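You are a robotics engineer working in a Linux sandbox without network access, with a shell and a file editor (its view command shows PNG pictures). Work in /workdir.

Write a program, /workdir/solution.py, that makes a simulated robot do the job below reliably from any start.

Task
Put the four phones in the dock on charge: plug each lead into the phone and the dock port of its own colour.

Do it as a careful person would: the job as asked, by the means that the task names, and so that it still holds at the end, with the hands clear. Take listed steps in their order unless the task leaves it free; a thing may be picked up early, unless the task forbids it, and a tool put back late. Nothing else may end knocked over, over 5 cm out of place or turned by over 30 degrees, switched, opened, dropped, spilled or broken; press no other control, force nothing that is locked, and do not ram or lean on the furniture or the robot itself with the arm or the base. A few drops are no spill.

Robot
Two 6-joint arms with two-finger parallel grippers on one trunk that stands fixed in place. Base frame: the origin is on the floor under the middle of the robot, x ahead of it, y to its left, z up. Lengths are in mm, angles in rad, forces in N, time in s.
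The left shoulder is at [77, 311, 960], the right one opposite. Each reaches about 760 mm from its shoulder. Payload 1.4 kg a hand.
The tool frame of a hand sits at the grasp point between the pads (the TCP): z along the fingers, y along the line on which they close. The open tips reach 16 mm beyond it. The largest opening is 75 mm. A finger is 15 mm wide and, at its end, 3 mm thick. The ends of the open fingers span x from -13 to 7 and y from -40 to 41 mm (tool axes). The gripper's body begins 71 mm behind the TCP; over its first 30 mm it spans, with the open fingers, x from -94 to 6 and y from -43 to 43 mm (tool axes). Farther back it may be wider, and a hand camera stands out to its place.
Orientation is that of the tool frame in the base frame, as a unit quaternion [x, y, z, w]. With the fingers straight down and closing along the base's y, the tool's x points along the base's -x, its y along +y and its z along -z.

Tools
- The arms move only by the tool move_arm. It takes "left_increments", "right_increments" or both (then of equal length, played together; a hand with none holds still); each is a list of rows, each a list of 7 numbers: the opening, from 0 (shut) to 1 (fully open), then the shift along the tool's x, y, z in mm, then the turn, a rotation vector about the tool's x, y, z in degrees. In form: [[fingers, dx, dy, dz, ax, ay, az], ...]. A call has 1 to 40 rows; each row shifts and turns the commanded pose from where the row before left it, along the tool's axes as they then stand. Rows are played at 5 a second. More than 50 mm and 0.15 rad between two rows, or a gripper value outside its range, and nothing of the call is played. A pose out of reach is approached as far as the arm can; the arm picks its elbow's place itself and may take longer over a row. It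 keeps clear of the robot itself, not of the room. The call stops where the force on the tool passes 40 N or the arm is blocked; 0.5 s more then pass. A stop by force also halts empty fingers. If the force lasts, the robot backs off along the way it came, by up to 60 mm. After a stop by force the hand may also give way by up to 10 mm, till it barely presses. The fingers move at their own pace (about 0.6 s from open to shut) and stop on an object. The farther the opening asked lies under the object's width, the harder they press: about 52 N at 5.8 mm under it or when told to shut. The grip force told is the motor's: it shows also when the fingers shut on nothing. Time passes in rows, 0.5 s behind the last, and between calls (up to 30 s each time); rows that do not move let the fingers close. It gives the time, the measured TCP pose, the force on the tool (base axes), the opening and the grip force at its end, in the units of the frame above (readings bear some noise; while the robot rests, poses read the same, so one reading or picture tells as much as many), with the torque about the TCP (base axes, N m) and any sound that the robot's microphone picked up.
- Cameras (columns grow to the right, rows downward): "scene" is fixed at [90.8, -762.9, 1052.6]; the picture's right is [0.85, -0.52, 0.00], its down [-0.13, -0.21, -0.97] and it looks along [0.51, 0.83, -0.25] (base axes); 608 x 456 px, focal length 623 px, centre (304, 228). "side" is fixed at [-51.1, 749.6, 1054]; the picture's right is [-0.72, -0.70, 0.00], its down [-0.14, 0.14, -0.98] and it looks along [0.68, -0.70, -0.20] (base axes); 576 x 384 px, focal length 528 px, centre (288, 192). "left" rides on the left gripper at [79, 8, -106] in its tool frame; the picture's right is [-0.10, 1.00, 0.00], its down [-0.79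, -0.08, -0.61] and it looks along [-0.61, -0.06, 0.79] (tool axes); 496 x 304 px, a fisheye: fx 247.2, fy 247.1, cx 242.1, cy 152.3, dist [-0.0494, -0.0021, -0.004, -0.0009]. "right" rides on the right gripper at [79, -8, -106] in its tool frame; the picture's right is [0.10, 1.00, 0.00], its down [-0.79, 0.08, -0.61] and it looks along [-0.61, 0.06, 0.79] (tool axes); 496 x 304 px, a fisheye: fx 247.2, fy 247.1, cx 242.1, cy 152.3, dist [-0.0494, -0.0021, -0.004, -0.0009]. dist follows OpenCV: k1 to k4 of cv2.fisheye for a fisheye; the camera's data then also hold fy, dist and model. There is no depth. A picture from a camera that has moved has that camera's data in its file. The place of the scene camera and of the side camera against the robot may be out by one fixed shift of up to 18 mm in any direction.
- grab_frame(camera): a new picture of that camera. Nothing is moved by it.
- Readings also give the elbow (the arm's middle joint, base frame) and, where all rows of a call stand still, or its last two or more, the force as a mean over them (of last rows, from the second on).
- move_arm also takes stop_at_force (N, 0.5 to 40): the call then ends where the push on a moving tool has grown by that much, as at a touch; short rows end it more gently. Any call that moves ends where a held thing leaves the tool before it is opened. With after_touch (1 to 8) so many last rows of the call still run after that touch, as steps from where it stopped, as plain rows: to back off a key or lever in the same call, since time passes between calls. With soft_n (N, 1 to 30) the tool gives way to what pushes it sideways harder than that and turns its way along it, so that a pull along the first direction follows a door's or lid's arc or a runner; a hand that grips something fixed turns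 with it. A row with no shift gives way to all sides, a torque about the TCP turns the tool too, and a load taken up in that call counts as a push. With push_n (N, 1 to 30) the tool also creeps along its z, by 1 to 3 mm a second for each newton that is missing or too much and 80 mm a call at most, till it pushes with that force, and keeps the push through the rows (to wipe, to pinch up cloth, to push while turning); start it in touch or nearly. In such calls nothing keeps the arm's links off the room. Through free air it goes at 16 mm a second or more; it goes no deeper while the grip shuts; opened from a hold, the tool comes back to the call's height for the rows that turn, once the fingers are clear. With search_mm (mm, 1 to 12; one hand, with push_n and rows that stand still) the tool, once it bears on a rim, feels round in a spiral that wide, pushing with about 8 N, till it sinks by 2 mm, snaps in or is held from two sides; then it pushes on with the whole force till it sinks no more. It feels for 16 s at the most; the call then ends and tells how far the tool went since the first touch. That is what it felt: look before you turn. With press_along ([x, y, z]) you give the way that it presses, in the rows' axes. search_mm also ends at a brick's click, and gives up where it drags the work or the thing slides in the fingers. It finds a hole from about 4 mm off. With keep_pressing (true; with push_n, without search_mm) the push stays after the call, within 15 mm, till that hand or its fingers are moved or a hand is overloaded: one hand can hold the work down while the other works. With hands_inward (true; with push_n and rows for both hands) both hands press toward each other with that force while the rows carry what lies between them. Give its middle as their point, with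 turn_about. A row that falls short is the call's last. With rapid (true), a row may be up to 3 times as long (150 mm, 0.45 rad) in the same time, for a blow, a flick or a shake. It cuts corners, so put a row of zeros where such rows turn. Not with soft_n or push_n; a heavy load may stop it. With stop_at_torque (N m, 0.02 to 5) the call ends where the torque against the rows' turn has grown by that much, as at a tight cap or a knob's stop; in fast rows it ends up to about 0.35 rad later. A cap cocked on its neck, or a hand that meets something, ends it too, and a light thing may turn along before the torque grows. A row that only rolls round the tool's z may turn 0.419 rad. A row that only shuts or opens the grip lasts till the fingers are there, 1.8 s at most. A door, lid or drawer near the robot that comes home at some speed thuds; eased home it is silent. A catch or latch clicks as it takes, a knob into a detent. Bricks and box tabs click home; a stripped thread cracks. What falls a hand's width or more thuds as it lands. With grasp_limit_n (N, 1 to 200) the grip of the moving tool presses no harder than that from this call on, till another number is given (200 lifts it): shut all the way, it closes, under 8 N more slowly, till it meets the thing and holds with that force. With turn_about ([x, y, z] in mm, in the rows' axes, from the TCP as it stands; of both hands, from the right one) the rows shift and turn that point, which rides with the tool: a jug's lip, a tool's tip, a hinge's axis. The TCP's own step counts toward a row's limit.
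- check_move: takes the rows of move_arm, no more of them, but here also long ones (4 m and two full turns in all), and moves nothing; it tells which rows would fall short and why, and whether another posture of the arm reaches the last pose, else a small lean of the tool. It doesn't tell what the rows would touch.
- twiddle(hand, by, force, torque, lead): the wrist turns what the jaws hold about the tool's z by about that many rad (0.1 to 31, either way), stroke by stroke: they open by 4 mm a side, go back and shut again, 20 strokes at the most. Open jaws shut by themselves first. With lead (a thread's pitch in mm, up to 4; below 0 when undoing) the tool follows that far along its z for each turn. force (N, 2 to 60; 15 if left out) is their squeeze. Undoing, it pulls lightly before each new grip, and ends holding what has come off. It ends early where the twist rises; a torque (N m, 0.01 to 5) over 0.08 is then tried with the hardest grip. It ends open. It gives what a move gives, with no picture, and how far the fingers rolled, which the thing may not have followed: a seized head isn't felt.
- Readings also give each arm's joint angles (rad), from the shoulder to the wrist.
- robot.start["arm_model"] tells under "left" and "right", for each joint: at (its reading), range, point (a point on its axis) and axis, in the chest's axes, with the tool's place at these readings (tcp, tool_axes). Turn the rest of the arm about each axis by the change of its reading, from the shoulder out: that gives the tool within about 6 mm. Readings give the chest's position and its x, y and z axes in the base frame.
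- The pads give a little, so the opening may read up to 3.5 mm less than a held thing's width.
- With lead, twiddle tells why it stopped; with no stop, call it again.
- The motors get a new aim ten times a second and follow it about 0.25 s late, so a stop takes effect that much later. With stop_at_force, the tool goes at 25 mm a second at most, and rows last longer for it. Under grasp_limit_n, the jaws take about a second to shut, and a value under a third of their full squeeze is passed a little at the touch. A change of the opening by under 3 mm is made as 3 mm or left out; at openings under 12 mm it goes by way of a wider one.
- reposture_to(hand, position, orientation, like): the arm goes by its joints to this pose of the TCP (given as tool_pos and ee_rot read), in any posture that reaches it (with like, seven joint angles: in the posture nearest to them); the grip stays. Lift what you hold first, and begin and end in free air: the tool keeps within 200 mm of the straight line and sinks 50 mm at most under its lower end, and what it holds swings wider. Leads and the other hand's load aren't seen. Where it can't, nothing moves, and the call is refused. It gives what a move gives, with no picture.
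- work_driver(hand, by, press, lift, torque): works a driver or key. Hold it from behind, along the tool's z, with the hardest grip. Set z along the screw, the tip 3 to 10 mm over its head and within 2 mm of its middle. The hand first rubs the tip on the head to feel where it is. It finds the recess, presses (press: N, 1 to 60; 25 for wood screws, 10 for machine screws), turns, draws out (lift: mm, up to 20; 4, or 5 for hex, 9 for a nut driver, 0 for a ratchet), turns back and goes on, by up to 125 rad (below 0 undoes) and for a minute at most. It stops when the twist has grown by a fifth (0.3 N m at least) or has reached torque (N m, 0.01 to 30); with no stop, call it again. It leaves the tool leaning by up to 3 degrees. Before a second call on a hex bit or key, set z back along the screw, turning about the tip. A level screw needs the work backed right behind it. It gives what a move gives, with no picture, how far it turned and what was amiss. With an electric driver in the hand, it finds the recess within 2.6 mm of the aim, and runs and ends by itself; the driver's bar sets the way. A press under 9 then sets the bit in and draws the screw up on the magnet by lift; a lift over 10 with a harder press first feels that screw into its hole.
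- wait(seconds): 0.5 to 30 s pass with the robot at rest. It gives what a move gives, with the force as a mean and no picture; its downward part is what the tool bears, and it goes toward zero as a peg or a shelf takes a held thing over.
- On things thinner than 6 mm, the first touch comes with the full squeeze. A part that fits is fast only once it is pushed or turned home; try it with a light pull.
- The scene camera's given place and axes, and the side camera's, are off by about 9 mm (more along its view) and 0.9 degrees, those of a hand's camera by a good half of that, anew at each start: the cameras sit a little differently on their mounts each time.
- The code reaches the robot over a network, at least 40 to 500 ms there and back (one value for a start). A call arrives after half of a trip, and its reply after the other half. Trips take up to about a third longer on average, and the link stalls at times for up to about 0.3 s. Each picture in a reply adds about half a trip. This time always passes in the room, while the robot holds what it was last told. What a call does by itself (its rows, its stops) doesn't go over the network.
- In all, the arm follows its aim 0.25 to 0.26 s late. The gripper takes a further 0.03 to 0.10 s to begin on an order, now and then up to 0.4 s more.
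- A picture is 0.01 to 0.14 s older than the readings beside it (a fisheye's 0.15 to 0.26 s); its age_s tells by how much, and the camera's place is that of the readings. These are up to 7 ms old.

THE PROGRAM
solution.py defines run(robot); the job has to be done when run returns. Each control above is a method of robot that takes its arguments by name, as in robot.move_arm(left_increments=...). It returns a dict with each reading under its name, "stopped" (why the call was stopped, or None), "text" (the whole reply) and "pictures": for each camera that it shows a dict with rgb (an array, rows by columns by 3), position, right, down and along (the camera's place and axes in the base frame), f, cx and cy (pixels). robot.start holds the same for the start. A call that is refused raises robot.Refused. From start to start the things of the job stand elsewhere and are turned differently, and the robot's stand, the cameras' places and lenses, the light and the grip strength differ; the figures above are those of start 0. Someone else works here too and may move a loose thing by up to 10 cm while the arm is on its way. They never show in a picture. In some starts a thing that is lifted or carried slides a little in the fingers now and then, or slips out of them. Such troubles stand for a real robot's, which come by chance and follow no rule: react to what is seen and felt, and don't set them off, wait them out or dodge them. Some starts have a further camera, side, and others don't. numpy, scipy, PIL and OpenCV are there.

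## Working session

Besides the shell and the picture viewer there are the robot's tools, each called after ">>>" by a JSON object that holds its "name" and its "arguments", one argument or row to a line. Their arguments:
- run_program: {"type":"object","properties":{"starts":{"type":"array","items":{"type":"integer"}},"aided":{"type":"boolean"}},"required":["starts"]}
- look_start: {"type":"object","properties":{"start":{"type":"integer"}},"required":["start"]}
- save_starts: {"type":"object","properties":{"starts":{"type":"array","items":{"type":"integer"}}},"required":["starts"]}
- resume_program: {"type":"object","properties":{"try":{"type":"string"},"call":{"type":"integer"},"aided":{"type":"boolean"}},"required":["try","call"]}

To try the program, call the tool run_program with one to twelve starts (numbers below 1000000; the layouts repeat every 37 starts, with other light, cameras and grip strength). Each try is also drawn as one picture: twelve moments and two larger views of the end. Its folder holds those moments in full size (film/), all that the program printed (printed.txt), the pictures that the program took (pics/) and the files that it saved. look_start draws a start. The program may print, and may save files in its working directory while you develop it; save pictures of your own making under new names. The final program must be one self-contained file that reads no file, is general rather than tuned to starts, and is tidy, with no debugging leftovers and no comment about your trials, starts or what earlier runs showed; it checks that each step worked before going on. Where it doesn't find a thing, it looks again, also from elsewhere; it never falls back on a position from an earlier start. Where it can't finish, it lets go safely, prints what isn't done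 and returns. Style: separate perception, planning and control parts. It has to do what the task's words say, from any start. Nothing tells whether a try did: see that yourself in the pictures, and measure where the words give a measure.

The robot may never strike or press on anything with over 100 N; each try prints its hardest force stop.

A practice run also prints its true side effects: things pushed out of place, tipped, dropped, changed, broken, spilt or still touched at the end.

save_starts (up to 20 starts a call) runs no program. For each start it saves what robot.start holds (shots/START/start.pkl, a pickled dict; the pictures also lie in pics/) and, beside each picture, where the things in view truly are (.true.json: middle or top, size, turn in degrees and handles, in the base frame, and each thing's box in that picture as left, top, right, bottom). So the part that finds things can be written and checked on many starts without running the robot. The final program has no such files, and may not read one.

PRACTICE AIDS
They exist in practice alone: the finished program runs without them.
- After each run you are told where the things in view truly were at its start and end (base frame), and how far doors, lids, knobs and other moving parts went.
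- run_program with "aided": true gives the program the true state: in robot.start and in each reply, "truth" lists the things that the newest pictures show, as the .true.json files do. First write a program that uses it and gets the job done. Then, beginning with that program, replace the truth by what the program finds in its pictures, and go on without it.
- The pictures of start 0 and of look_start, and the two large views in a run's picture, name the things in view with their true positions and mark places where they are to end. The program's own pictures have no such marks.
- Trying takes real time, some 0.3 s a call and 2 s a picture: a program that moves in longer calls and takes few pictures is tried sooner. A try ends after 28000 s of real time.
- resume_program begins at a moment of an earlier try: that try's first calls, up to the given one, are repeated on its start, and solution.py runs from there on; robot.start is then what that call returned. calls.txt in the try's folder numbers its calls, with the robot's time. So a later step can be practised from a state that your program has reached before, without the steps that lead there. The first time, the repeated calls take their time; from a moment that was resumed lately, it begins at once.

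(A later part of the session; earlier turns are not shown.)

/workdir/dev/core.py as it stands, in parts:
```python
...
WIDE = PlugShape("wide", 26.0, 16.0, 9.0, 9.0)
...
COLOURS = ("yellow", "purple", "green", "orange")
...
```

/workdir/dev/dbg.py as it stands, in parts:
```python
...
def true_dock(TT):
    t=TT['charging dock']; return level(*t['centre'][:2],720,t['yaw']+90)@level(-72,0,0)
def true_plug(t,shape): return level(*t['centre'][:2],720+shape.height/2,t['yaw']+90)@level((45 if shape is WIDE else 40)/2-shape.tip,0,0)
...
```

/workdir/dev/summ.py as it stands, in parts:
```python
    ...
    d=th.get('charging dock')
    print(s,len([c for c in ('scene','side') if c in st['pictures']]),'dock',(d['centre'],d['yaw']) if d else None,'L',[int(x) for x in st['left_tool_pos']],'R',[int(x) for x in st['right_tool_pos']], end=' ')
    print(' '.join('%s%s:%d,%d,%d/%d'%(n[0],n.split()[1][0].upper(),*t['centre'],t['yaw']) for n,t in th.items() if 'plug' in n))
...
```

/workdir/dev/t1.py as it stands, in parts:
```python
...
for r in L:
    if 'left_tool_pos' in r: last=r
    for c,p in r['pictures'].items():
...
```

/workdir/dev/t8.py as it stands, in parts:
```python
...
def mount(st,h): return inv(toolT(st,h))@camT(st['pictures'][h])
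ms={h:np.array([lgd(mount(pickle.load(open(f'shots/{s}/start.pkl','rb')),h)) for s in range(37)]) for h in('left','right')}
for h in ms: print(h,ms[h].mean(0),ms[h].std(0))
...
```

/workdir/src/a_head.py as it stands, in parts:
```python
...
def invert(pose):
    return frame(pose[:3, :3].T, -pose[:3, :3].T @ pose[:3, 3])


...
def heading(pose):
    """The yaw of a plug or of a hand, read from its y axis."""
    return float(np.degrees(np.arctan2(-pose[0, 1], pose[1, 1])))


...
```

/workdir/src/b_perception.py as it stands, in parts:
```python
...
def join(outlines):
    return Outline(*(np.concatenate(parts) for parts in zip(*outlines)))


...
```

```bash
cd /workdir; cat src/b_perception.py
```

```text
# ======================================================================================
# Perception
# ======================================================================================

# log(R/G) and log(B/G) of the four colours, then of grey, wood and other things around.
HUES = np.array([[0.2, -1.55], [0.42, 0.75], [-0.8, -0.5], [0.72, -1.1],
                 [0, 0], [0.14, -0.6], [-0.55, 0.12], [-0.45, 0.5], [0.8, -0.2], [-0.2, -0.5]])
PAINTS = unit(np.exp(np.insert(HUES[:4], 1, 0.0, axis=1)))
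DARK = -1

# Points on the edges of a model, with the way out of its paint, the way along the edge and the
# index of the paint's colour (or DARK).
Outline = namedtuple("Outline", "points outward along paint")
Fit = namedtuple("Fit", "values pose information inliers share")


def join(outlines):
    return Outline(*(np.concatenate(parts) for parts in zip(*outlines)))


def select(outline, keep):
    return Outline(*(part[keep] for part in outline))


def edge(start, end, places, outward, paint):
    start, end = np.asarray(start, float), np.asarray(end, float)
    count = len(places)
    return Outline(start + np.outer(places, end - start), np.tile(outward, (count, 1)).astype(float),
                   np.tile(unit(end - start), (count, 1)), np.full(count, paint))


def rectangle(middle, half_u, half_v, counts, paint, hole=False):
    """The outline of a painted rectangle, or of a rectangular hole in paint."""
    sides = []
    for across, along, count in ((half_v, half_u, counts[0]), (half_u, half_v, counts[1])):
        places = np.linspace(0.14, 0.86, count) if count > 1 else [0.5]
        for side in (across, -across):
            sides.append(edge(middle + side - along, middle + side + along, places,
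                              unit(-side if hole else side), paint))
    return join(sides)


def dock_outline(paints):
    """The coloured squares on the dock's front and the ports in them."""
    parts = []
    for y, paint in zip(DOCK_PORTS_Y, paints):
        port = np.array([0, y, DOCK_PORT_Z])
        parts.append(rectangle(port - 0.8 * Z_AXIS, 15 * Y_AXIS, 14.65 * Z_AXIS, (8, 8), paint))
        parts.append(rectangle(port, 7.35 * Y_AXIS, 3.55 * Z_AXIS, (5, 1), paint, hole=True))
    return join(parts)


def phone_outline(slot, paint):
    """A phone's port and screen."""
    y = PHONE_PORTS_Y[slot]
    return join([rectangle(np.array([0, y, PHONE_PORT_Z]), 5.55 * Y_AXIS, 2.6 * Z_AXIS, (4, 2), paint, hole=True),
                 rectangle(np.array([69.8, y, DOCK_TOP]), 63.7 * X_AXIS, 30.5 * Y_AXIS, (14, 6), paint, hole=True)])


def fingertip_outline(opening):
    """The fingertips as the hand's own camera sees them, in the hand frame."""
    parts = []
    for side in (1, -1):
        corners = np.array([[0, 5.6, -16], [0, 2.75, 0], [0, 0, 0], [-11, 0, -0.2], [-23, 0, -13.6]])
        corners[:, 1] = side * (corners[:, 1] + opening / 2)
        places = (np.linspace(0.05, 0.88, 8), (0.35, 0.5, 0.65), np.linspace(0.25, 0.9, 4), np.linspace(0.15, 0.95, 6))
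        outwards = (side * Y_AXIS, Z_AXIS, -side * Y_AXIS, -side * Y_AXIS)
        parts += [edge(a, b, p, o, DARK) for a, b, p, o in zip(corners, corners[1:], places, outwards)]
    return join(parts)


def plug_outline(shape, paint, eye):
    """The silhouette of a plug's body from eye, less what its cord hides.

    The plug frame has its origin where the metal tip leaves the body, and x along the tip.
    """
    half = np.array([shape.length, shape.width, shape.height]) / 2 - PLUG_ROUNDING
    middle = np.array([-shape.length / 2, 0, 0])
    parts = []
    for axis, count in enumerate((7, 9, 4)):
        along = np.eye(3)[axis]
        for signs in itertools.product((1, -1), repeat=2):
            corner = np.insert(np.array(signs, float), axis, 0.0)
            centre = middle + corner * half
            normal = unit(np.cross(along, eye - centre))
            normal *= np.sign(normal @ corner)
            if np.all(normal * corner >= 0):
                rim, reach = centre + PLUG_ROUNDING * normal, along * (half[axis] - 0.8)
                parts.append(edge(rim - reach, rim + reach, np.linspace(0, 1, count), normal, paint))
    outline = join(parts)
    cord = np.outer(-shape.length - np.arange(0, 22, 2.0), X_AXIS) - eye
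    sights = unit(outline.points - eye)
    misses = np.linalg.norm(np.cross(sights[:, None], cord[None]), axis=2)
    return select(outline, (misses > np.interp(np.arange(11), (0, 5), (4.2, 3.3))).all(axis=1))


class Picture:
    """A picture of a hand camera, with its lens and a map of how like each colour it is."""

    def __init__(self, data):
        self.rgb = data["rgb"].astype(np.float32)
        self.focal = np.array([data["f"], data.get("fy", data["f"])])
        self.centre = np.array([data["cx"], data["cy"]])
        self.lens = np.r_[np.array(data["dist"])[::-1], 1.0]
        self.read_pose = frame(rotation_of([data["right"], data["down"], data["along"]]), data["position"])
        smooth = cv2.GaussianBlur(self.rgb, (0, 0), 0.7) + 3
        hue = np.log(smooth[..., [0, 2]] / smooth[..., 1:2])
        distance = ((hue[:, :, None] - HUES.astype(np.float32)) ** 2).sum(axis=-1) / (2 * 0.22 ** 2)
        weight = np.exp(distance.min(axis=-1, keepdims=True) - distance)
        self.brightness = smooth.max(axis=-1)
        lit = (cv2.GaussianBlur(self.brightness, (0, 0), 1.5) > 12).astype(np.float32)
        self.visible = cv2.erode(lit, np.ones((7, 7), np.uint8), borderValue=0)
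        self.likeness = (weight / weight.sum(axis=-1, keepdims=True))[..., :4] * lit[..., None]

    def project(self, points):
        radius = np.hypot(points[..., 0], points[..., 1]) + 1e-9
        angle = np.arctan2(radius, points[..., 2])
        bent = np.where(angle < 1.45, angle * np.polyval(self.lens, angle ** 2), 9.0)
        return points[..., :2] * (bent / radius)[..., None] * self.focal + self.centre

    @staticmethod
    def sample(image, pixels):
        flat = pixels.reshape(-1, 2).astype(np.float32)
        grid = np.vstack([flat, np.zeros((-len(flat) % 512, 2), np.float32)]).reshape(-1, 512, 2)
        values = cv2.remap(image, grid, None, cv2.INTER_LINEAR).reshape(-1, *image.shape[2:])
        return values[:len(flat)].reshape(pixels.shape[:-1] + image.shape[2:])

    def hide_fingers(self, hand_in_camera, opening):
        """Take what the fingers cover out of the visible part."""
        for side in (1, -1):
            rings = [[[x, side * (opening / 2 + y), z] for x, y in ((0, 0), (0, thick), (far, 0), (far / 2, thick))]
                     for z, far, thick in FINGER_SECTIONS]
            for low, high in zip(rings, rings[1:]):
                hull = cv2.convexHull(np.rint(self.project(carry(hand_in_camera, low + high))).astype(np.int32))
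                cv2.fillConvexPoly(self.visible, hull, 0.0)
                cv2.polylines(self.visible, [hull], True, 0.0, 3)


def find_edges(picture, pose, outline, reach, masked):
    """Search across each point of an outline for its edge, up to reach pixels either way.

    Returns the places found, the directions of search and which of them can be trusted.
    """
    pixels = picture.project(carry(pose, outline.points))
    along = unit(picture.project(carry(pose, outline.points + outline.along)) - pixels)
    across = np.c_[along[:, 1], -along[:, 0]]
    scale = ((picture.project(carry(pose, outline.points + outline.outward)) - pixels) * across).sum(axis=1)
    across *= np.sign(scale)[:, None]
    steps = np.arange(-reach - 3, reach + 3.01, 0.5)
    line = pixels[:, None] + steps[:, None] * across[:, None]
    rgb = sum(picture.sample(picture.rgb, line + 0.8 * k * along[:, None]) for k in (-1, 0, 1)) / 3
    inner, outer = slice(2, -10), slice(10, -2)
    if outline.paint[0] == DARK:
        signal = -rgb.max(axis=2)
        fitting = (signal[:, outer] < 1.4 * signal[:, inner]) & (signal[:, inner] > -110)
    else:
        paint = PAINTS[outline.paint]
        ground = unit(rgb[:, len(steps) // 2 + int(min(reach, 2)) * 2 + 3] + 6 * (reach > 2) * rgb.mean(axis=(1, 2))[:, None])
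        ground[(ground * paint).sum(axis=1) > 0.975] = 3 ** -0.5
        signal = (rgb * unit(paint - (paint * ground).sum(axis=1, keepdims=True) * ground)[:, None]).sum(axis=2)
        likeness = np.take_along_axis(picture.sample(picture.likeness, line), outline.paint[:, None, None], 2)[..., 0]
        fitting = (likeness[:, inner] > 0.3) & (signal[:, outer] < 0.6 * signal[:, inner])
    fall = -2 * gaussian_filter1d(signal, 1.5, axis=1, order=1)
    fitting &= (fall[:, 6:-6] >= fall[:, 5:-7]) & (fall[:, 6:-6] > fall[:, 7:-5])
    score = fitting * fall[:, 6:-6] * np.exp(-0.5 * (steps[6:-6] / (0.8 * reach)) ** 2)
    rows, best = np.arange(len(pixels)), score.argmax(axis=1) + 6
    before, peak, after = fall[rows, best - 1], fall[rows, best], fall[rows, best + 1]
    offset = steps[best] + 0.25 * np.clip((before - after) / np.minimum(before - 2 * peak + after, -1e-6), -2, 2)
    seen = np.abs(scale) > 0.25
    if masked:
        seen &= picture.sample(picture.visible, pixels) > 0.99
    return pixels + offset[:, None] * across, across, seen & (score.max(axis=1) > 1.2), seen


def fit_outline(picture, outline, place, spread, start=None, reaches=(3, 2, 1.5), masked=True):
    """Fit a model's edges to a picture.

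    place(values) is the model's pose in the camera, and the values are expected to be zero
    within spread. outline is an Outline, or a function of the camera's place in the model.
    """
    spread = np.asarray(spread, float)
    values = np.zeros(len(spread)) if start is None else np.array(start, float)
    for reach in reaches:
        pose = place(values)
        edges = outline(invert(pose)[:3, 3]) if callable(outline) else outline
        found, across, good, seen = find_edges(picture, pose, edges, reach, masked)
        points, found, across = edges.points[good], found[good], across[good]
        noise = max(0.4, reach / 4)

        def misfit(trial):
            return ((picture.project(carry(place(trial), points)) - found) * across).sum(axis=1) / noise

        for _ in range(4):
            error = misfit(values)
            slopes = np.stack([(misfit(values + 0.01 * step) - error) / 0.01 for step in np.eye(len(values))], axis=1)
            weighted = slopes.T / (1 + error ** 2)
            information = weighted @ slopes / 2
            values -= np.linalg.solve(information + np.diag(spread ** -2), weighted @ error / 2 + values / spread ** 2)
    inliers = int((np.abs(misfit(values)) * noise < 0.7).sum())
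    return Fit(values, place(values), information, inliers, inliers / max(1, seen.sum()))


def find_camera_mount(pictures, given_mount):
    """Where the camera truly sits on the hand, from pictures of the wide open fingers."""
    outline = fingertip_outline(FULL_OPENING)
    lateral = np.arange(-15, 15.1, 1.5)
    shifts = np.array(list(itertools.product(lateral, lateral, np.arange(-27, 27.1, 3))))
    to_camera = invert(given_mount)
    rim = carry(to_camera, outline.points)[None] - shifts[:, None]
    outward = 1.3 * outline.outward @ to_camera[:3, :3].T
    lens = pictures[0]
    inside, outside = lens.project(rim - outward), lens.project(rim + outward)
    score = 0
    for picture in pictures:
        light = np.log(picture.brightness + 10)
        score = score + np.clip(picture.sample(light, outside) - picture.sample(light, inside), -0.3, 0.7).sum(axis=1)
    start = np.r_[shifts[score.argmax()], 0, 0, 0]
    fits = [fit_outline(picture, outline, lambda v: invert(given_mount @ twist(v)), [8, 8, 15, 0.4, 0.4, 0.4],
                        start, masked=False) for picture in pictures]
    good = [fit.values for fit in fits if fit.share > 0.8]
    return given_mount @ twist(np.median(good, axis=0)) if good else None


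def dock_marks():
    """Points that show the colour of a slot (positive weight) or must not: x, y, z, slot, weight."""
    marks = []
    for slot, (port_y, phone_y) in enumerate(zip(DOCK_PORTS_Y, PHONE_PORTS_Y)):
        marks += [(0, port_y + y, DOCK_PORT_Z + z, slot, 1.0) for y in (-10, 10) for z in (-9, 8)]
        marks += [(0, port_y + y, DOCK_PORT_Z + z, slot, -0.7) for y, z in ((-24, 0), (24, 0), (0, -23))]
        marks += [(0, phone_y + y, PHONE_PORT_Z + 1, slot, 1.0) for y in (-26, -14, 14, 26)]
        marks += [(x, phone_y + y, DOCK_TOP - 1, slot, 0.7) for x in (20, 55, 90, 125) for y in (-33.5, 33.5)]
        marks += [(x, phone_y + y, DOCK_TOP, slot, -0.7) for x in (22, 110) for y in (-16, 16)]
    return np.array(marks, float)


def score_dock_poses(picture, poses, blur):
    """For each pose of the dock in the camera, how well each slot shows each colour."""
    marks = dock_marks()
    points = np.einsum("kij,nj->kni", poses[:, :3, :3], marks[:, :3]) + poses[:, None, :3, 3]
    shown = picture.sample(cv2.GaussianBlur(picture.likeness, (0, 0), blur), picture.project(points))
    return (shown * marks[:, 4, None].astype(np.float32)).reshape(len(poses), 4, -1, 4).sum(axis=2)


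def search_dock(picture, camera):
    """Search the bench for the dock. Returns its pose in camera's frame of reference and the
    colours of its slots from left to right, or None."""
    orders = np.array(list(itertools.permutations(range(4))))
    to_camera = invert(camera)
    best, spans = np.array([470.0, 0.0, BENCH_HEIGHT, 0.0]), ((220, 7), (330, 7), (0, 1), (24, 6))
    for blur in (3.0, 1.5, 0.8):
        grid = best + np.array(list(itertools.product(*(np.arange(-s, s + 0.1, step) for s, step in spans))))
        turns = Rotation.from_rotvec(np.outer(grid[:, 3], Z_AXIS), degrees=True).as_matrix()
        poses = np.tile(np.eye(4), (len(grid), 1, 1))
        poses[:, :3, :3], poses[:, :3, 3] = turns, grid[:, :3]
        shown = np.concatenate([score_dock_poses(picture, to_camera @ part, blur)
                                for part in np.array_split(poses, 1 + len(poses) // 4000)])
        totals = shown[:, np.arange(4), orders].sum(axis=2)
        index, order = np.unravel_index(totals.argmax(), totals.shape)
        best, spans = grid[index], ((18, 3), (18, 3), (18, 6), (6, 1.5))
    if totals.max() < 14 or np.sort(shown[index, np.arange(4), orders[order]])[1] < 1.5:
        return None
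    return level(*best), tuple(orders[order])


def fit_dock(picture, hand, mount, paints, spread, reaches=(3, 2, 1.5)):
    """Fit the dock's edges; the values are the correction of the expected hand pose."""
    outline = join([dock_outline(paints)] + [phone_outline(slot, paint) for slot, paint in enumerate(paints)])
    return fit_outline(picture, outline, lambda v: invert(hand @ twist(v) @ mount), spread, reaches=reaches)


def fit_plug(picture, camera, shape, paint, pose, spread, reaches=(3, 2, 1.5), masked=True):
    """Fit a plug's silhouette near an expected pose. Returns the fit and the pose found."""
    centre = frame(origin=(-shape.length / 2, 0, 0))
    fit = fit_outline(picture, lambda eye: plug_outline(shape, paint, eye),
                      lambda v: invert(camera) @ pose @ centre @ twist(v) @ invert(centre),
                      spread, reaches=reaches, masked=masked)
    return fit, camera @ fit.pose


class BenchMap:
    """A picture's colours laid out on the bench at the height of a lying plug, 1 mm a cell."""

    def __init__(self, picture, camera, middle, radius):
        self.corner = np.asarray(middle[:2], float) - radius
        x, y = np.meshgrid(*(self.corner[:, None] + np.arange(2 * radius + 1)))
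        pixels = picture.project(carry(invert(camera), np.dstack([x, y, np.full_like(x, 4.5)])))
        eye = camera[:3, 3]
        steep = np.hypot(x - eye[0], y - eye[1]) < 2.2 * eye[2]
        behind_dock = np.zeros_like(steep)
        for share in np.linspace(0, min(1.0, DOCK_TOP / eye[2]), 8):
            at_x, at_y = x + share * (eye[0] - x), y + share * (eye[1] - y)
            behind_dock |= (at_x > 0) & (at_x < DOCK_DEPTH) & (np.abs(at_y) < DOCK_HALF_WIDTH)
        self.seen = (picture.sample(picture.visible, pixels) > 0.99) & steep & ~behind_dock
        self.likeness = picture.sample(picture.likeness, pixels) * self.seen[..., None]

    def at(self, paint, points):
        return Picture.sample(np.ascontiguousarray(self.likeness[..., paint]), np.asarray(points)[..., :2] - self.corner)

    def plug_candidates(self, paint, count):
        """The most plug-like places of a colour: the body's middle and its yaw."""
        x, y = np.meshgrid(*[np.arange(-24, 25.0)] * 2)
        yaws = np.arange(-180, 180, 7.5)
        image = np.ascontiguousarray(self.likeness[..., paint])
        scores = []
        for yaw in np.radians(yaws):
            along, across = x * np.cos(yaw) + y * np.sin(yaw), np.abs(y * np.cos(yaw) - x * np.sin(yaw))
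            body = (np.abs(along) < 11) & (across < 5.5)
            neck = (along < -14) & (along > -22) & (across < 2)
            flank = (np.abs(along) < 12) & (across > 11) & (across < 15)
            ahead = (along > 17) & (along < 22) & (across < 7)
            kernel = sum(weight * part / part.sum() for weight, part in ((1, body), (0.3, neck), (-0.7, flank), (-0.5, ahead)))
            scores.append(cv2.filter2D(image, -1, kernel.astype(np.float32), borderType=cv2.BORDER_CONSTANT))
        score = np.max(scores, axis=0)
        peaks = np.argwhere((score == maximum_filter(score, 17)) & (score > 0.55))
        peaks = sorted(peaks, key=lambda peak: -score[tuple(peak)])[:count]
        return [(self.corner + (column, row), yaws[np.argmax([s[row, column] for s in scores])]) for row, column in peaks]


def find_plugs(picture, camera, paint, middle, radius):
    """The plugs of a colour that lie on the bench, best first: (fit, shape, pose)."""
    bench = BenchMap(picture, camera, middle, radius)
    plugs = []
    for place, yaw in bench.plug_candidates(paint, 4):
        fits = []
        for shape in (WIDE, SLIM):
            pose = level(*place, shape.height / 2, yaw) @ level(shape.length / 2, 0, 0)
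            fit, pose = fit_plug(picture, camera, shape, paint, pose, [8, 8, 1.5, 2, 2, 15], (5, 3, 2, 1.5))
            fits.append((fit, shape, pose))
        best = max(fits, key=lambda entry: entry[0].share - abs(entry[0].values[2]) / 20)
        if best[0].share > 0.5 and best[0].inliers >= 10:
            plugs.append(best)
    return sorted(plugs, key=lambda entry: -entry[0].share)
```

```bash
cd /workdir; cat dev/kin.py; cat dev/xlib.py; cat dev/dbg.py; cat dev/t11.py; cat dev/build.sh; cat solution.py
```

```text
from vis import *
J6=[0,1,3,4,5,6]
class Kin:
    def __init__(s,st,h):
        m=st['arm_model'][h]; o=np.array([0,0,960.])
        s.q0=np.array(m['at'])[J6]; s.pt=np.array(m['point'])[J6]+o; a=np.array(m['axis'])[J6]; s.ax=a/np.linalg.norm(a,axis=1,keepdims=True)
        u,_,v=np.linalg.svd(np.array(m['tool_axes']).T); s.T0=T_(u@v,np.array(m['tcp'])+o); s.rng=np.array(m['range'])[J6]
    def fk(s,q,jac=False):
        T=np.eye(4); P=[];A=[]
        for i in range(6):
            P.append(ap(T,s.pt[i]));A.append(T[:3,:3]@s.ax[i])
            R=Rot.from_rotvec(s.ax[i]*(q[i]-s.q0[i])).as_matrix(); T=T@T_(R,s.pt[i]-R@s.pt[i])
        T=T@s.T0
        if not jac: return T
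        A=np.array(A);P=np.array(P)
        return T,np.vstack([np.cross(A,T[:3,3]-P).T,A.T])
    def ik(s,T,q):
        q=np.array(q,float)
        for i in range(40):
            M,J=s.fk(q,True); e=np.r_[T[:3,3]-M[:3,3],200*Rot.from_matrix(T[:3,:3]@M[:3,:3].T).as_rotvec()]
            if np.linalg.norm(e)<1e-3: break
            J[3:]*=200; dq=np.linalg.solve(J.T@J+4*np.eye(6),J.T@e); q=np.clip(q+dq*min(1,.4/np.abs(dq).max()),*s.rng.T)
        return q,np.linalg.norm(e)
def Q(r,h): return np.array(r[h+'_joint angles'])[J6]
import sys,time,pickle
from vis import *
np.set_printoptions(precision=2,suppress=True,linewidth=200)
def ori(yaw,tilt,roll=0):
    return Rot.from_euler('ZXY',[yaw,roll,-tilt],degrees=True).as_matrix()@np.diag([-1.,1,-1])
def rows(T0,T1,g,step=30,astep=0.12):
    rv=Rot.from_matrix(T0[:3,:3].T@T1[:3,:3]).as_rotvec(); d=T1[:3,3]-T0[:3,3]
    n=int(max(1,np.ceil(np.linalg.norm(d)/step),np.ceil(np.linalg.norm(rv)/astep)))
    out=[];R=T0[:3,:3]
    for i in range(n):
        out.append([g,*(R.T@d/n),*np.degrees(rv/n)])
        R=R@Rot.from_rotvec(rv/n).as_matrix()
    return [[float(x) for x in r] for r in out]
class X:
    def __init__(s,robot):
        s.robot=robot; s.r=robot.start; s.log=[('start',robot.start)]; s.T={}; s.upd(s.r)
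        s.cmd={h:toolT(s.r,h) for h in ('left','right')}; s.g={'left':1.,'right':1.}; s.n=0
    def upd(s,r):
        for t in r.get('truth',[]): s.T[t['name']]=t
    def go(s,h,T,g=None,extra=0,step=30,quiet=False,**k):
        if g is not None: s.g[h]=g
        g=s.g[h]
        rr=rows(s.cmd[h],T,g,step)+[[g,0,0,0,0,0,0]]*extra
        r=s.robot.move_arm(**{h+'_increments':rr},**k); s.n+=1
        s.cmd[h]=T.copy(); s.r=r; s.upd(r)
        M=toolT(r,h)
        if not quiet: print(s.n,h[0],'t',r['clock'],'p',M[:3,3],'err',M[:3,3]-T[:3,3],Rot.from_matrix(M[:3,:3]@T[:3,:3].T).as_rotvec(degrees=True),'F',r[h+'_force'],'w',r[h+'_gripper_width'],r['stopped'] or '')
        ex_=[l for l in r['text'].split('\n') if not l.startswith(('left_','right_','chest','clock','left joints allow','right joints allow'))]
        if ex_: print('    ',ex_)
        r['cmd']={k:v.copy() for k,v in s.cmd.items()}; s.log.append(('move',r)); return r
    def by(s,h,d,**k):
        T=s.cmd[h].copy(); T[:3,3]+=d; return s.go(h,T,**k)
    def pic(s,c):
        r=s.robot.grab_frame(camera=c); s.n+=1; s.upd(r); s.log.append(('pic',r)); return r['pictures'][c]
    def show(s,*names):
        for n in names:
            t=s.T[n]; print('      ',n,t['centre'],t.get('yaw'),t.get('tilt'),t.get('foot_top_z'))
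    def save(s): pickle.dump(s.log,open('log.pkl','wb'))
import sys,pickle,json,glob,time
sys.path.insert(0,'/workdir/dev')
from core import *
np.set_printoptions(precision=2,suppress=True,linewidth=220)
def read_hand(r,h): return frame(Rotation.from_quat(r[h+'_ee_rot']).as_matrix(),r[h+'_tool_pos'])@frame(origin=TIP_CORNER)
def views(run):
    L=pickle.load(open(run+'/log.pkl','rb')); out=[]; TT={}
    for k,r in L:
        for t in r.get('truth',[]): TT.setdefault(t['name'],t)
        if k!='pic': last=r; continue
        for c,p in r['pictures'].items():
            if c in('left','right'): out.append((c,p,last))
    return L[0][1],TT,out
def true_dock(TT):
    t=TT['charging dock']; return level(*t['centre'][:2],720,t['yaw']+90)@level(-72,0,0)
def true_plug(t,shape): return level(*t['centre'][:2],720+shape.height/2,t['yaw']+90)@level((45 if shape is WIDE else 40)/2-shape.tip,0,0)
def canvas(pic,k,gamma=.7): return cv2.resize((255*(pic.rgb/255)**gamma).astype(np.uint8),None,fx=k,fy=k,interpolation=cv2.INTER_CUBIC)[...,::-1].copy()
def dots(im,uv,k,col=(255,255,255),r=12):
    for u in uv:
        if np.abs(u).max()<2000: cv2.circle(im,tuple(np.int32(((u+.5)*k-.5)*16)),r,col,-1,cv2.LINE_AA,4)
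def grid(ims,cols):
    H=max(i.shape[0] for i in ims);W=max(i.shape[1] for i in ims)
    ims=[cv2.copyMakeBorder(i,0,H-i.shape[0],0,W-i.shape[1],0) for i in ims]
    while len(ims)%cols: ims.append(ims[0]*0)
    return np.vstack([np.hstack(ims[i:i+cols]) for i in range(0,len(ims),cols)])
from dbg import *
ims=[]
for s in (10,31,29):
    st,TT,vs=views(f'runs/005_start{s}'); D=true_dock(TT)
    for h in ('left','right'):
        given=invert(read_hand(st,h))@Picture(st['pictures'][h]).read_pose
        vv=[(Picture(p),r) for c,p,r in vs if c==h]
        t=time.time(); M=find_camera_mount([Picture(st['pictures'][h]),vv[0][0],vv[1][0]],given); t1=time.time()
        pic=vv[0][0]; hand=pic.read_pose@invert(given); pic.hide_fingers(invert(M),75)
        f=search_dock(pic,hand@M); t2=time.time()
        print(s,h,untwist(invert(given)@M),'dock',f and (untwist(invert(D)@f[0]),f[1]),round(t1-t,1),round(t2-t1,1))
        if not f: continue
        H=invert(f[0])@hand
        fit=fit_dock(pic,H,M,f[1],[20,20,20,4,4,4],(7,5,3,2,1.5)); print('    ',fit.values,fit.inliers,round(fit.share,2))
        cam=invert(fit.pose); t=time.time()
        im=canvas(pic,1.5); im[cv2.resize(pic.visible,None,fx=1.5,fy=1.5)<.5,2]=150
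        for paint in range(4):
            for pf,shape,pose in find_plugs(pic,cam,paint,(80,300 if h=='left' else -300),220):
                e=untwist(invert(true_plug(TT[f'{shape.name} {COLOURS[paint]} plug'],shape))@D@pose)
                print('      ',COLOURS[paint],shape.name,round(pf.share,2),pf.inliers,e)
        ims.append(im)
        pic=vv[8][0]; pic.hide_fingers(invert(M),vv[8][1][h+'_gripper_width']); im=canvas(pic,1.5); im[cv2.resize(pic.visible,None,fx=1.5,fy=1.5)<.5,2]=150; ims.append(im)
cv2.imwrite('v/a.png',grid(ims[:4],2))
#!/bin/bash
cd /workdir; cat src/[a-z]_*.py > dev/core.py
import sys; sys.path.insert(0,'/workdir/dev')
from xlib import *
from kin import *
def run(robot):
    x=X(robot); h='left'; K=Kin(robot.start,h); A=np.array([7,0,16.]); f=open('out.txt','w')
    x.go('right',T_(ori(0,15),[330,-350,930]),quiet=True)
    x.go(h,T_(ori(0,20),[400,250,820]),quiet=True)
    for tilt,yaw,y,z in ((30,0,250,738),(30,0,100,738),(25,0,100,738),(15,0,100,721),(0,0,100,721),(30,0,100,721),(30,0,100,767),(15,0,100,767),(30,0,100,830),(30,0,0,738),(30,0,500,721),(30,40,100,721),(30,-40,100,721)):
        R=ori(yaw,tilt); T1=T_(R,np.array([380,y,z])-R@A); T2=T_(R,np.array([130,y,z])-R@A)
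        r1=rows(x.cmd[h],T1,.3,step=1000,astep=10); r2=rows(T1,T2,.3,step=10)
        t=time.time(); r=robot.check_move(left_increments=r1+r2); print(tilt,yaw,y,z,round(time.time()-t,2),r['text'][:170],file=f)
    x.go(h,T_(ori(0,30),[400,150,860]),quiet=True,extra=3)
    q=K.ik(x.cmd[h],Q(x.r,h))[0]; q0=q.copy()
    for d in [2]*7+[0]*3+[-2]*10+[0]*2+[10,0,-1,-1,-1,-1,-1,-10,0,1,1,1,1,1,1,1,1]:
        q=q+d*.001; r=x.go(h,K.fk(q),quiet=True); qm=K.ik(toolT(r,h),q)[0]
        print(d,np.round((q-q0)[0]*1000),np.round((Q(r,h)-q0)*1000),np.round((qm-q0)*1000,1),toolT(r,h)[:3,3],file=f)
    f.close()
```

View /workdir/start0/pics/000_scene.png

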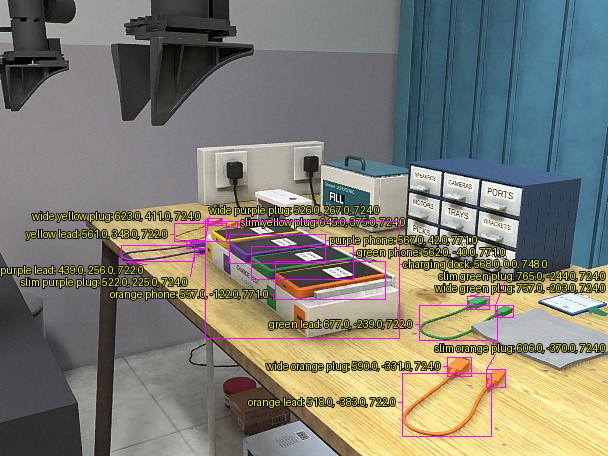

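```bash
cd /workdir; ls runs/004_start10 runs/004_start10/pics runs/006_start10/pics; cat runs/004_start10/calls.txt | cut -c1-150 | head -70; cat dev/sheet.py
```

```text
runs/004_start10:
calls.txt
film
film.png
log.pkl
pics
printed.txt
solution.py

runs/004_start10/pics:
000_left.json
000_left.png
000_right.json
000_right.png
000_scene.json
000_scene.png
000_side.json
000_side.png
002_left.json
002_left.png
004_left.json
004_left.png
017_left.json
017_left.png
018_scene.json
018_scene.png
019_side.json
019_side.png
022_left.json
022_left.png
024_left.json
024_left.png
026_left.json
026_left.png
027_scene.json
027_scene.png
028_side.json
028_side.png
031_left.json
031_left.png
033_left.json
033_left.png
034_scene.json
034_scene.png
035_side.json
035_side.png
037_left.json
037_left.png
039_left.json
039_left.png
041_left.json
041_left.png
044_left.json
044_left.png
045_scene.json
045_scene.png
046_side.json
046_side.png
048_left.json
048_left.png
050_left.json
050_left.png
051_scene.json
051_scene.png
052_side.json
052_side.png

runs/006_start10/pics:
000_left.json
000_left.png
000_right.json
000_right.png
000_scene.json
000_scene.png
000_side.json
000_side.png
003_left.json
003_left.png
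004_right.json
004_right.png
007_left.json
007_left.png
009_left.json
009_left.png
011_left.json
011_left.png
013_left.json
013_left.png
016_left.json
016_left.png
018_left.json
018_left.png
021_left.json
021_left.png
023_left.json
023_left.png
026_left.json
026_left.png
028_left.json
028_left.png
032_right.json
032_right.png
034_right.json
034_right.png
037_right.json
037_right.png
039_right.json
039_right.png
041_right.json
041_right.png
044_right.json
044_right.png
046_right.json
046_right.png
049_right.json
049_right.png
052_right.json
052_right.png
054_right.json
054_right.png
1 3.3 s move_arm
2 3.3 s grab_frame
3 4.3 s move_arm
4 4.3 s grab_frame
5 5.1 s move_arm
6 5.9 s move_arm
7 6.6 s move_arm
8 7.4 s move_arm
9 8.1 s move_arm
10 8.9 s move_arm
11 9.6 s move_arm
12 10.4 s move_arm
13 11.2 s move_arm
14 11.9 s move_arm
15 11.9 s grab_frame
16 12.0 s grab_frame
17 12.1 s grab_frame
18 12.9 s move_arm
19 14.4 s move_arm
20 14.5 s grab_frame
21 15.3 s move_arm
22 15.3 s grab_frame
23 16.3 s move_arm
24 16.3 s grab_frame
25 16.4 s grab_frame
26 16.5 s grab_frame
27 17.5 s move_arm
28 19.4 s move_arm
29 19.5 s grab_frame
30 21.1 s move_arm
31 21.1 s grab_frame
32 21.2 s grab_frame
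33 21.2 s grab_frame
34 22.0 s move_arm
35 22.1 s grab_frame
36 22.9 s move_arm
37 22.9 s grab_frame
38 23.7 s move_arm
39 23.7 s grab_frame
40 31.3 s move_arm
41 31.3 s grab_frame
42 31.4 s grab_frame
43 31.5 s grab_frame
44 33.1 s move_arm
45 33.1 s grab_frame
46 34.3 s move_arm
47 34.3 s grab_frame
48 34.4 s grab_frame
49 34.5 s grab_frame
import sys,cv2,glob,numpy as np,os
# sheet.py out cols scale files...
out,cols,k=sys.argv[1],int(sys.argv[2]),float(sys.argv[3])
ims=[]
for f in sys.argv[4:]:
    im=cv2.imread(f)
    if os.environ.get('CROP'):
        x0,y0,x1,y1=map(int,os.environ['CROP'].split(',')); im=im[y0:y1,x0:x1]
    im=cv2.resize(im,None,fx=k,fy=k,interpolation=cv2.INTER_CUBIC if k>1 else cv2.INTER_AREA)
    cv2.putText(im,os.path.basename(f)[:-4],(3,14),0,0.5,(0,0,255),1)
    ims.append(im)
H=max(i.shape[0] for i in ims);W=max(i.shape[1] for i in ims)
ims=[cv2.copyMakeBorder(i,0,H-i.shape[0],0,W-i.shape[1],0) for i in ims]
while len(ims)%cols: ims.append(ims[0]*0)
cv2.imwrite(out,np.vstack([np.hstack(ims[i:i+cols]) for i in range(0,len(ims),cols)]))
```

```bash
cd /workdir; python3 dev/sheet.py v/a.png 2 1.5 runs/004_start10/pics/{002,004,017,026,031,037}_left.png
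```

```text
(no output)
```

View /workdir/v/a.png

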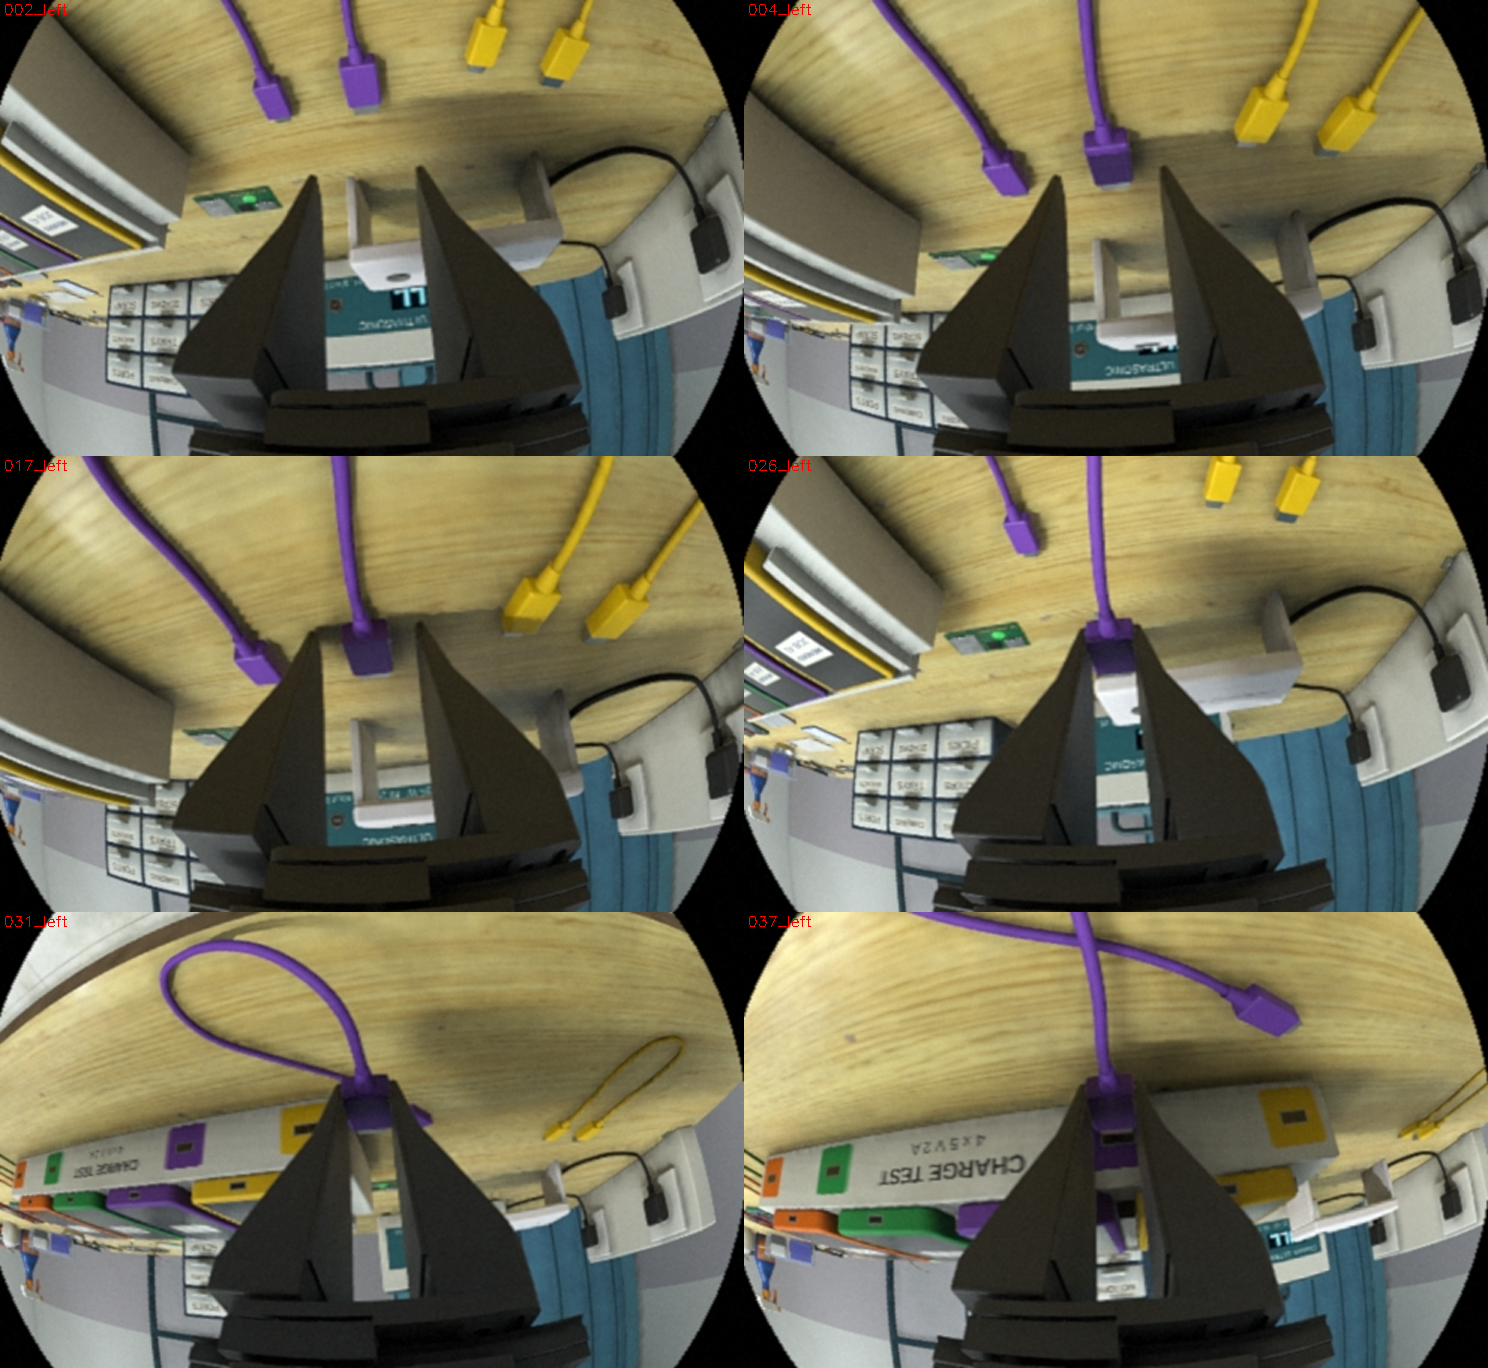

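```bash
cd /workdir; cat > dev/t12.py <<'E'
from dbg import *
import re
seen=set()
for f in sorted(glob.glob('runs/*/log.pkl')):
    for k,r in pickle.load(open(f,'rb')):
        if k!='move': continue
        for l in r['text'].split('\n'):
            if l.startswith(('left_','right_','chest','clock')): continue
            key=re.sub(r'[-\d.]+','#',l)[:80]
            if key not in seen: seen.add(key); print(f[5:16],r['stopped'],'|',l[:300])
print([k for k in r.keys()])
st=pickle.load(open('shots/3/start.pkl','rb')); print({k:v for k,v in st['pictures']['left'].items() if k!='rgb'})
P=[]
for s in range(37):
    st=pickle.load(open(f'shots/{s}/start.pkl','rb')); P.append(st['left_tool_pos']+st['right_tool_pos']+st['left_ee_rot'])
print(np.min(P,0),np.max(P,0))
print(open(glob.glob('shots/3/pics/*scene*.true.json')[0]).read()[:900])
E
python3 dev/t12.py
```

```text
Traceback (most recent call last):
  File "/workdir/dev/t12.py", line 5, in <module>
    for k,r in pickle.load(open(f,'rb')):
        ^^^
ValueError: too many values to unpack (expected 2)
```

```bash
cd /workdir; sed -i "s#glob.glob('runs/\*/log.pkl')#glob.glob('runs/00[4-9]*/log.pkl')#" dev/t12.py; python3 dev/t12.py
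```

```text
004_start10 None | left joints allow a turn about the tool's z of: [1.92, -2.094]
004_start10 stopped in row 4 (left hand): it sank and bears again, or is held from two sides; the commanded pose is now the measured one | the left tool went since the first touch: [2.4, 2.2, 4.6]
004_start10 stopped in row 4 (left hand): it sank and bears again, or is held from two sides; the commanded pose is now the measured one | stopped in row 4 (left hand): it sank and bears again, or is held from two sides; the commanded pose is now the measured one
005_start10 None | right joints allow a turn about the tool's z of: [1.92, -2.443]
005_start29 None | left hand out of reach, approached as far as the arm can: row 2 (row 2: the arm would meet the robot's body; short by 20.0 mm and 0.07 rad)
005_start29 None | right hand out of reach, approached as far as the arm can: row 3 (row 3: the arm would meet the robot's body; short by 8.0 mm and 0.017 rad)
['stopped', 'text', 'clock', 'left_tool_pos', 'left_ee_rot', 'left_force', 'left_ft_torque', 'left_gripper_width', 'left_grasp_force', 'left_joint angles', 'left_elbow', 'right_tool_pos', 'right_ee_rot', 'right_force', 'right_ft_torque', 'right_gripper_width', 'right_grasp_force', 'right_joint angles', 'right_elbow', "right joints allow a turn about the tool's z of", 'chest position', 'chest axes', 'truth', 'pictures', 'cmd']
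{'position': array([ 273.5,  333. , 1061. ]), 'right': array([ 0.1 ,  0.99, -0.01]), 'down': array([ 0.79, -0.08,  0.61]), 'along': array([ 0.61, -0.07, -0.79]), 'f': 247.2, 'cx': 242.1, 'cy': 152.3, 'fy': 247.1, 'dist': array([-0.05, -0.  , -0.  , -0.  ]), 'model': 'fisheye', 'age_s': 0.189}
[ 195.4   106.9   821.9   248.7  -542.1   951.2    -0.      0.88   -0.     -0.  ] [ 359.1   587.5  1022.6   369.    -11.   1018.2     0.35    1.      0.32    0.04]
{"time_s": 0.0, "things": [{"name": "yellow lead", "centre": [345.0, 436.0, 722.0], "corners": [[294.0, 446.0, 722.0], [303.0, 410.0, 722.0], [415.0, 429.0, 724.0], [403.0, 469.0, 724.0]], "top_z": 724.0, "box": [179, 366, 308, 402]}, {"name": "wide yellow plug", "centre": [424.0, 474.0, 724.0], "size": [16.0, 9.0, 45.0], "yaw": -78.0, "tilt": 90, "foot_top_z": [720.0, 729.0], "box": [130, 382, 179, 400]}, {"name": "slim yellow plug", "centre": [433.0, 433.0, 724.0], "size": [13.0, 8.0, 40.0], "yaw": -78.0, "tilt": 90, "foot_top_z": [720.0, 728.0], "box": [146, 361, 186, 374]}, {"name": "purple lead", "centre": [410.0, 351.0, 722.0], "corners": [[361.0, 368.0, 722.0], [365.0, 331.0, 722.0], [479.0, 334.0, 724.0], [473.0, 376.0, 724.0]], "top_z": 724.0, "box": [157, 317, 268, 350]}, {"name": "wide purple plug", "centre": [494.0, 377.0, 724.0], "size": [16.0, 9.0, 45.0], "yaw": -86.0, "til
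```

```bash
cd /workdir; cat > dev/t13.py <<'E'
from dbg import *
for s in range(37):
    st=pickle.load(open(f'shots/{s}/start.pkl','rb'))
    TT={}
    for f in glob.glob(f'shots/{s}/pics/*.true.json'):
        for t in json.load(open(f))['things']: TT[t['name']]=t
    D=true_dock(TT); o=[]
    for c in COLOURS:
        t=TT.get(f'wide {c} plug')
        if t is None: o.append('      ?      '); continue
        P=invert(D)@true_plug(t,WIDE); o.append('%4.0f %4.0f %3.0f'%(P[0,3],P[1,3],heading(P)))
    odd='' 
    for h in('left','right'):
        if abs(st[h+'_ee_rot'][1])<.99: odd+=f" {h} {st[h+'_tool_pos']} {st[h+'_ee_rot']}"
    print('%2d D %3.0f %4.0f %2.0f |'%(s,D[0,3],D[1,3],heading(D)),' | '.join(o),'| %d %d'%(st['left_tool_pos'][1],st['right_tool_pos'][1]),odd)
print(sorted(TT))
E
python3 dev/t13.py
```

```text
 0 D 496    5 -4 |  109  422  36 |   25  263  -2 |  288 -186  14 |  129 -323  26 | 465 -152 
 1 D 473   70  3 |   66  381 -22 |  165  260 -19 |  108 -240 -27 |   38 -368 -40 | 163 -80 Traceback (most recent call last):
  File "/workdir/dev/t13.py", line 7, in <module>
    D=true_dock(TT); o=[]
  File "/workdir/dev/dbg.py", line 15, in true_dock
    t=TT['charging dock']; return level(*t['centre'][:2],720,t['yaw']+90)@level(-72,0,0)
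      ~~^^^^^^^^^^^^^^^^^
KeyError: 'charging dock'
```

```bash
cd /workdir; python3 - <<'E'
import re
s=open('dev/t13.py').read()
s=s.replace("    D=true_dock(TT); o=[]","""    if 'charging dock' not in TT:
        ph=[TT[f'{c} phone'] for c in COLOURS if f'{c} phone' in TT]; TT['charging dock']=dict(centre=np.mean([p['centre'] for p in ph],0),yaw=ph[0]['yaw'])
    D=true_dock(TT); o=[]""")
open('dev/t13.py','w').write(s)
E
python3 dev/t13.py
```

```text
 0 D 496    5 -4 |  109  422  36 |   25  263  -2 |  288 -186  14 |  129 -323  26 | 465 -152 
 1 D 473   70  3 |   66  381 -22 |  165  260 -19 |  108 -240 -27 |   38 -368 -40 | 163 -80 
numpy/_core/fromnumeric.py:3860: RuntimeWarning: Mean of empty slice.
  return _methods._mean(a, axis=axis, dtype=dtype,
numpy/_core/_methods.py:144: RuntimeWarning: invalid value encountered in scalar divide
  ret = ret.dtype.type(ret / rcount)
Traceback (most recent call last):
  File "/workdir/dev/t13.py", line 8, in <module>
    ph=[TT[f'{c} phone'] for c in COLOURS if f'{c} phone' in TT]; TT['charging dock']=dict(centre=np.mean([p['centre'] for p in ph],0),yaw=ph[0]['yaw'])
                                                                                                                                           ~~^^^
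IndexError: list index out of range
```

```bash
cd /workdir; python3 - <<'E'
import json,glob
for f in glob.glob('shots/2/pics/*.true.json'): print(f,[t['name'] for t in json.load(open(f))['things']])
E
sed -i "s/    if 'charging dock' not in TT:/    if 'charging dock' not in TT and not any('phone' in k for k in TT): print(s,'no dock'); continue\n    if 'charging dock' not in TT:/" dev/t13.py; python3 dev/t13.py
```

```text
shots/2/pics/000_side.true.json ['yellow lead', 'wide yellow plug', 'slim yellow plug', 'purple lead', 'wide purple plug', 'slim purple plug', 'green lead', 'wide green plug', 'slim green plug', 'orange lead', 'wide orange plug', 'slim orange plug', 'ultraviolet curing lamp plug']
shots/2/pics/000_scene.true.json ['yellow lead', 'wide yellow plug', 'slim yellow plug', 'purple lead', 'wide purple plug', 'slim purple plug', 'green lead', 'wide green plug', 'slim green plug', 'orange lead', 'wide orange plug', 'slim orange plug', 'ultraviolet curing lamp plug']
shots/2/pics/000_right.true.json ['yellow lead', 'wide yellow plug', 'slim yellow plug', 'purple lead', 'wide purple plug', 'slim purple plug', 'green lead', 'wide green plug', 'slim green plug', 'orange lead', 'wide orange plug', 'slim orange plug', 'ultraviolet curing lamp plug']
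shots/2/pics/000_left.true.json ['yellow lead', 'wide yellow plug', 'slim yellow plug', 'purple lead', 'wide purple plug', 'slim purple plug', 'green lead', 'wide green plug', 'slim green plug', 'orange lead', 'wide orange plug', 'slim orange plug', 'ultraviolet curing lamp plug']
 0 D 496    5 -4 |  109  422  36 |   25  263  -2 |  288 -186  14 |  129 -323  26 | 465 -152 
 1 D 473   70  3 |   66  381 -22 |  165  260 -19 |  108 -240 -27 |   38 -368 -40 | 163 -80 
2 no dock
 3 D 369  126 -3 |   50  354  15 |  125  259   7 |  153 -215   8 |    5 -308  32 | 324 -30 
 4 D 388   28 -9 |   16  328  39 |  124  294  12 |  140 -217  12 |   89 -309  20 | 467 -109 
 5 D 418   55 -1 |  -21  375  30 |  156  255   0 |  221 -200  14 |  150 -231   1 | 189 -433 
 6 D 371   69  1 |   77  348 -19 |   41  256 -21 |   50 -234  -3 |  149 -220  15 | 211 -429 
7 no dock
 8 D 414   28 -5 |   34  385  18 |  127  287 -13 |  230 -195  25 |  169 -285 -24 | 106 -90 
numpy/_core/fromnumeric.py:3860: RuntimeWarning: Mean of empty slice.
  return _methods._mean(a, axis=axis, dtype=dtype,
numpy/_core/_methods.py:144: RuntimeWarning: invalid value encountered in scalar divide
  ret = ret.dtype.type(ret / rcount)
Traceback (most recent call last):
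  File "/workdir/dev/t13.py", line 9, in <module>
    ph=[TT[f'{c} phone'] for c in COLOURS if f'{c} phone' in TT]; TT['charging dock']=dict(centre=np.mean([p['centre'] for p in ph],0),yaw=ph[0]['yaw'])
                                                                                                                                           ~~^^^
IndexError: list index out of range
```

```bash
cd /workdir; sed -i "s/not any('phone' in k for k in TT)/not any(k.endswith(' phone') and k.split()[0] in COLOURS for k in TT)/" dev/t13.py; python3 dev/t13.py 2>&1 | tail -30
```

```text
 8 D 414   28 -5 |   34  385  18 |  127  287 -13 |  230 -195  25 |  169 -285 -24 | 106 -90 
9 no dock
10 D 428   -6  2 |  126  390 -16 |  127  293  -6 |   87 -212   0 |  117 -299  -1 | 467 -106 
11 D 416   -5  8 |   92  368 -19 |   86  290 -17 |    6 -224  22 |   80 -340 -16 | 120 -120 
12 D 419   54  1 |  107  403  -2 |   76  253  -7 |  115 -230  -4 |   68 -349  15 | 223 -76 
13 no dock
14 D 352  146 -1 |   71  422  32 |  155  330   5 |  210 -173   5 |   84 -285  27 | 258 -13 
15 D 342   47 -0 |  113  403  24 |   90  291  10 |  238 -187  -9 |  113 -323 -29 | 183 -51 
16 D 425  233  3 |  180  249 -37 |  127  147  16 |   93 -357 -13 |  233 -337  33 | 576 -460 
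17 D 405  -46  4 |  143  373 -11 |  197  269 -33 |  123 -240  -2 |   90 -338   8 | 265 -164  left [245.3, 265.4, 821.9] [0.346, 0.882, 0.319, 0.037]
18 D 433  110  4 |  100  368  -4 |  107  268 -17 |  112 -218   3 |   -4 -319 -25 | 582 -78 
19 D 467   11 -6 |  116  369   8 |   19  282   6 |  150 -215  19 |   73 -337 -20 | 466 -116 
20 no dock
21 no dock
22 D 484  -32 -4 |   78  392   9 |  134  280  28 |   99 -222 -11 |  159 -336  20 | 449 -139 
23 no dock
24 D 407  175 -4 |   26  326  12 |  127  276  10 |  260 -198  -2 |   99 -341 -31 | 520 -11 
25 no dock
26 D 450  113 -5 |   11  384  35 |   39  274  -6 |  182 -208  14 |   90 -321  -8 | 228 -462 
27 D 391   19 -0 |  -10  321 -10 |  131  289   8 |   33 -247 -15 |   86 -338   2 | 130 -164 
28 no dock
29 D 347   56 -3 |  114  356  -1 |  169  267   7 |  114 -221   5 |   73 -336  13 | 564 -77 
30 D 408   64  3 |  153  360 -23 |  109  274  -7 |   69 -220   1 |   15 -331  -4 | 487 -81 
31 D 486  117  2 |  134  382  24 |  136  290 -11 |   77 -233  -7 |  106 -335 -19 | 208 -461 
32 no dock
33 D 504    5  2 |  162  351 -14 |   91  269   3 |  219 -215   2 |   59 -325 -24 | 528 -171 
34 no dock
35 D 388  110 -3 |   73  383  28 |   80  274   4 |  132 -210  10 |   88 -305 -10 | 582 -58 
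36 D 400   74  1 |   82  344  28 |  178  257   6 |  231 -230 -10 |  165 -231  -6 | 144 -431 
['charging dock', 'green lead', 'green phone', 'orange lead', 'purple lead', 'purple phone', 'slim green plug', 'slim orange plug', 'slim purple plug', 'slim yellow plug', 'wide green plug', 'wide orange plug', 'wide purple plug', 'wide yellow plug', 'yellow lead', 'yellow phone']
```

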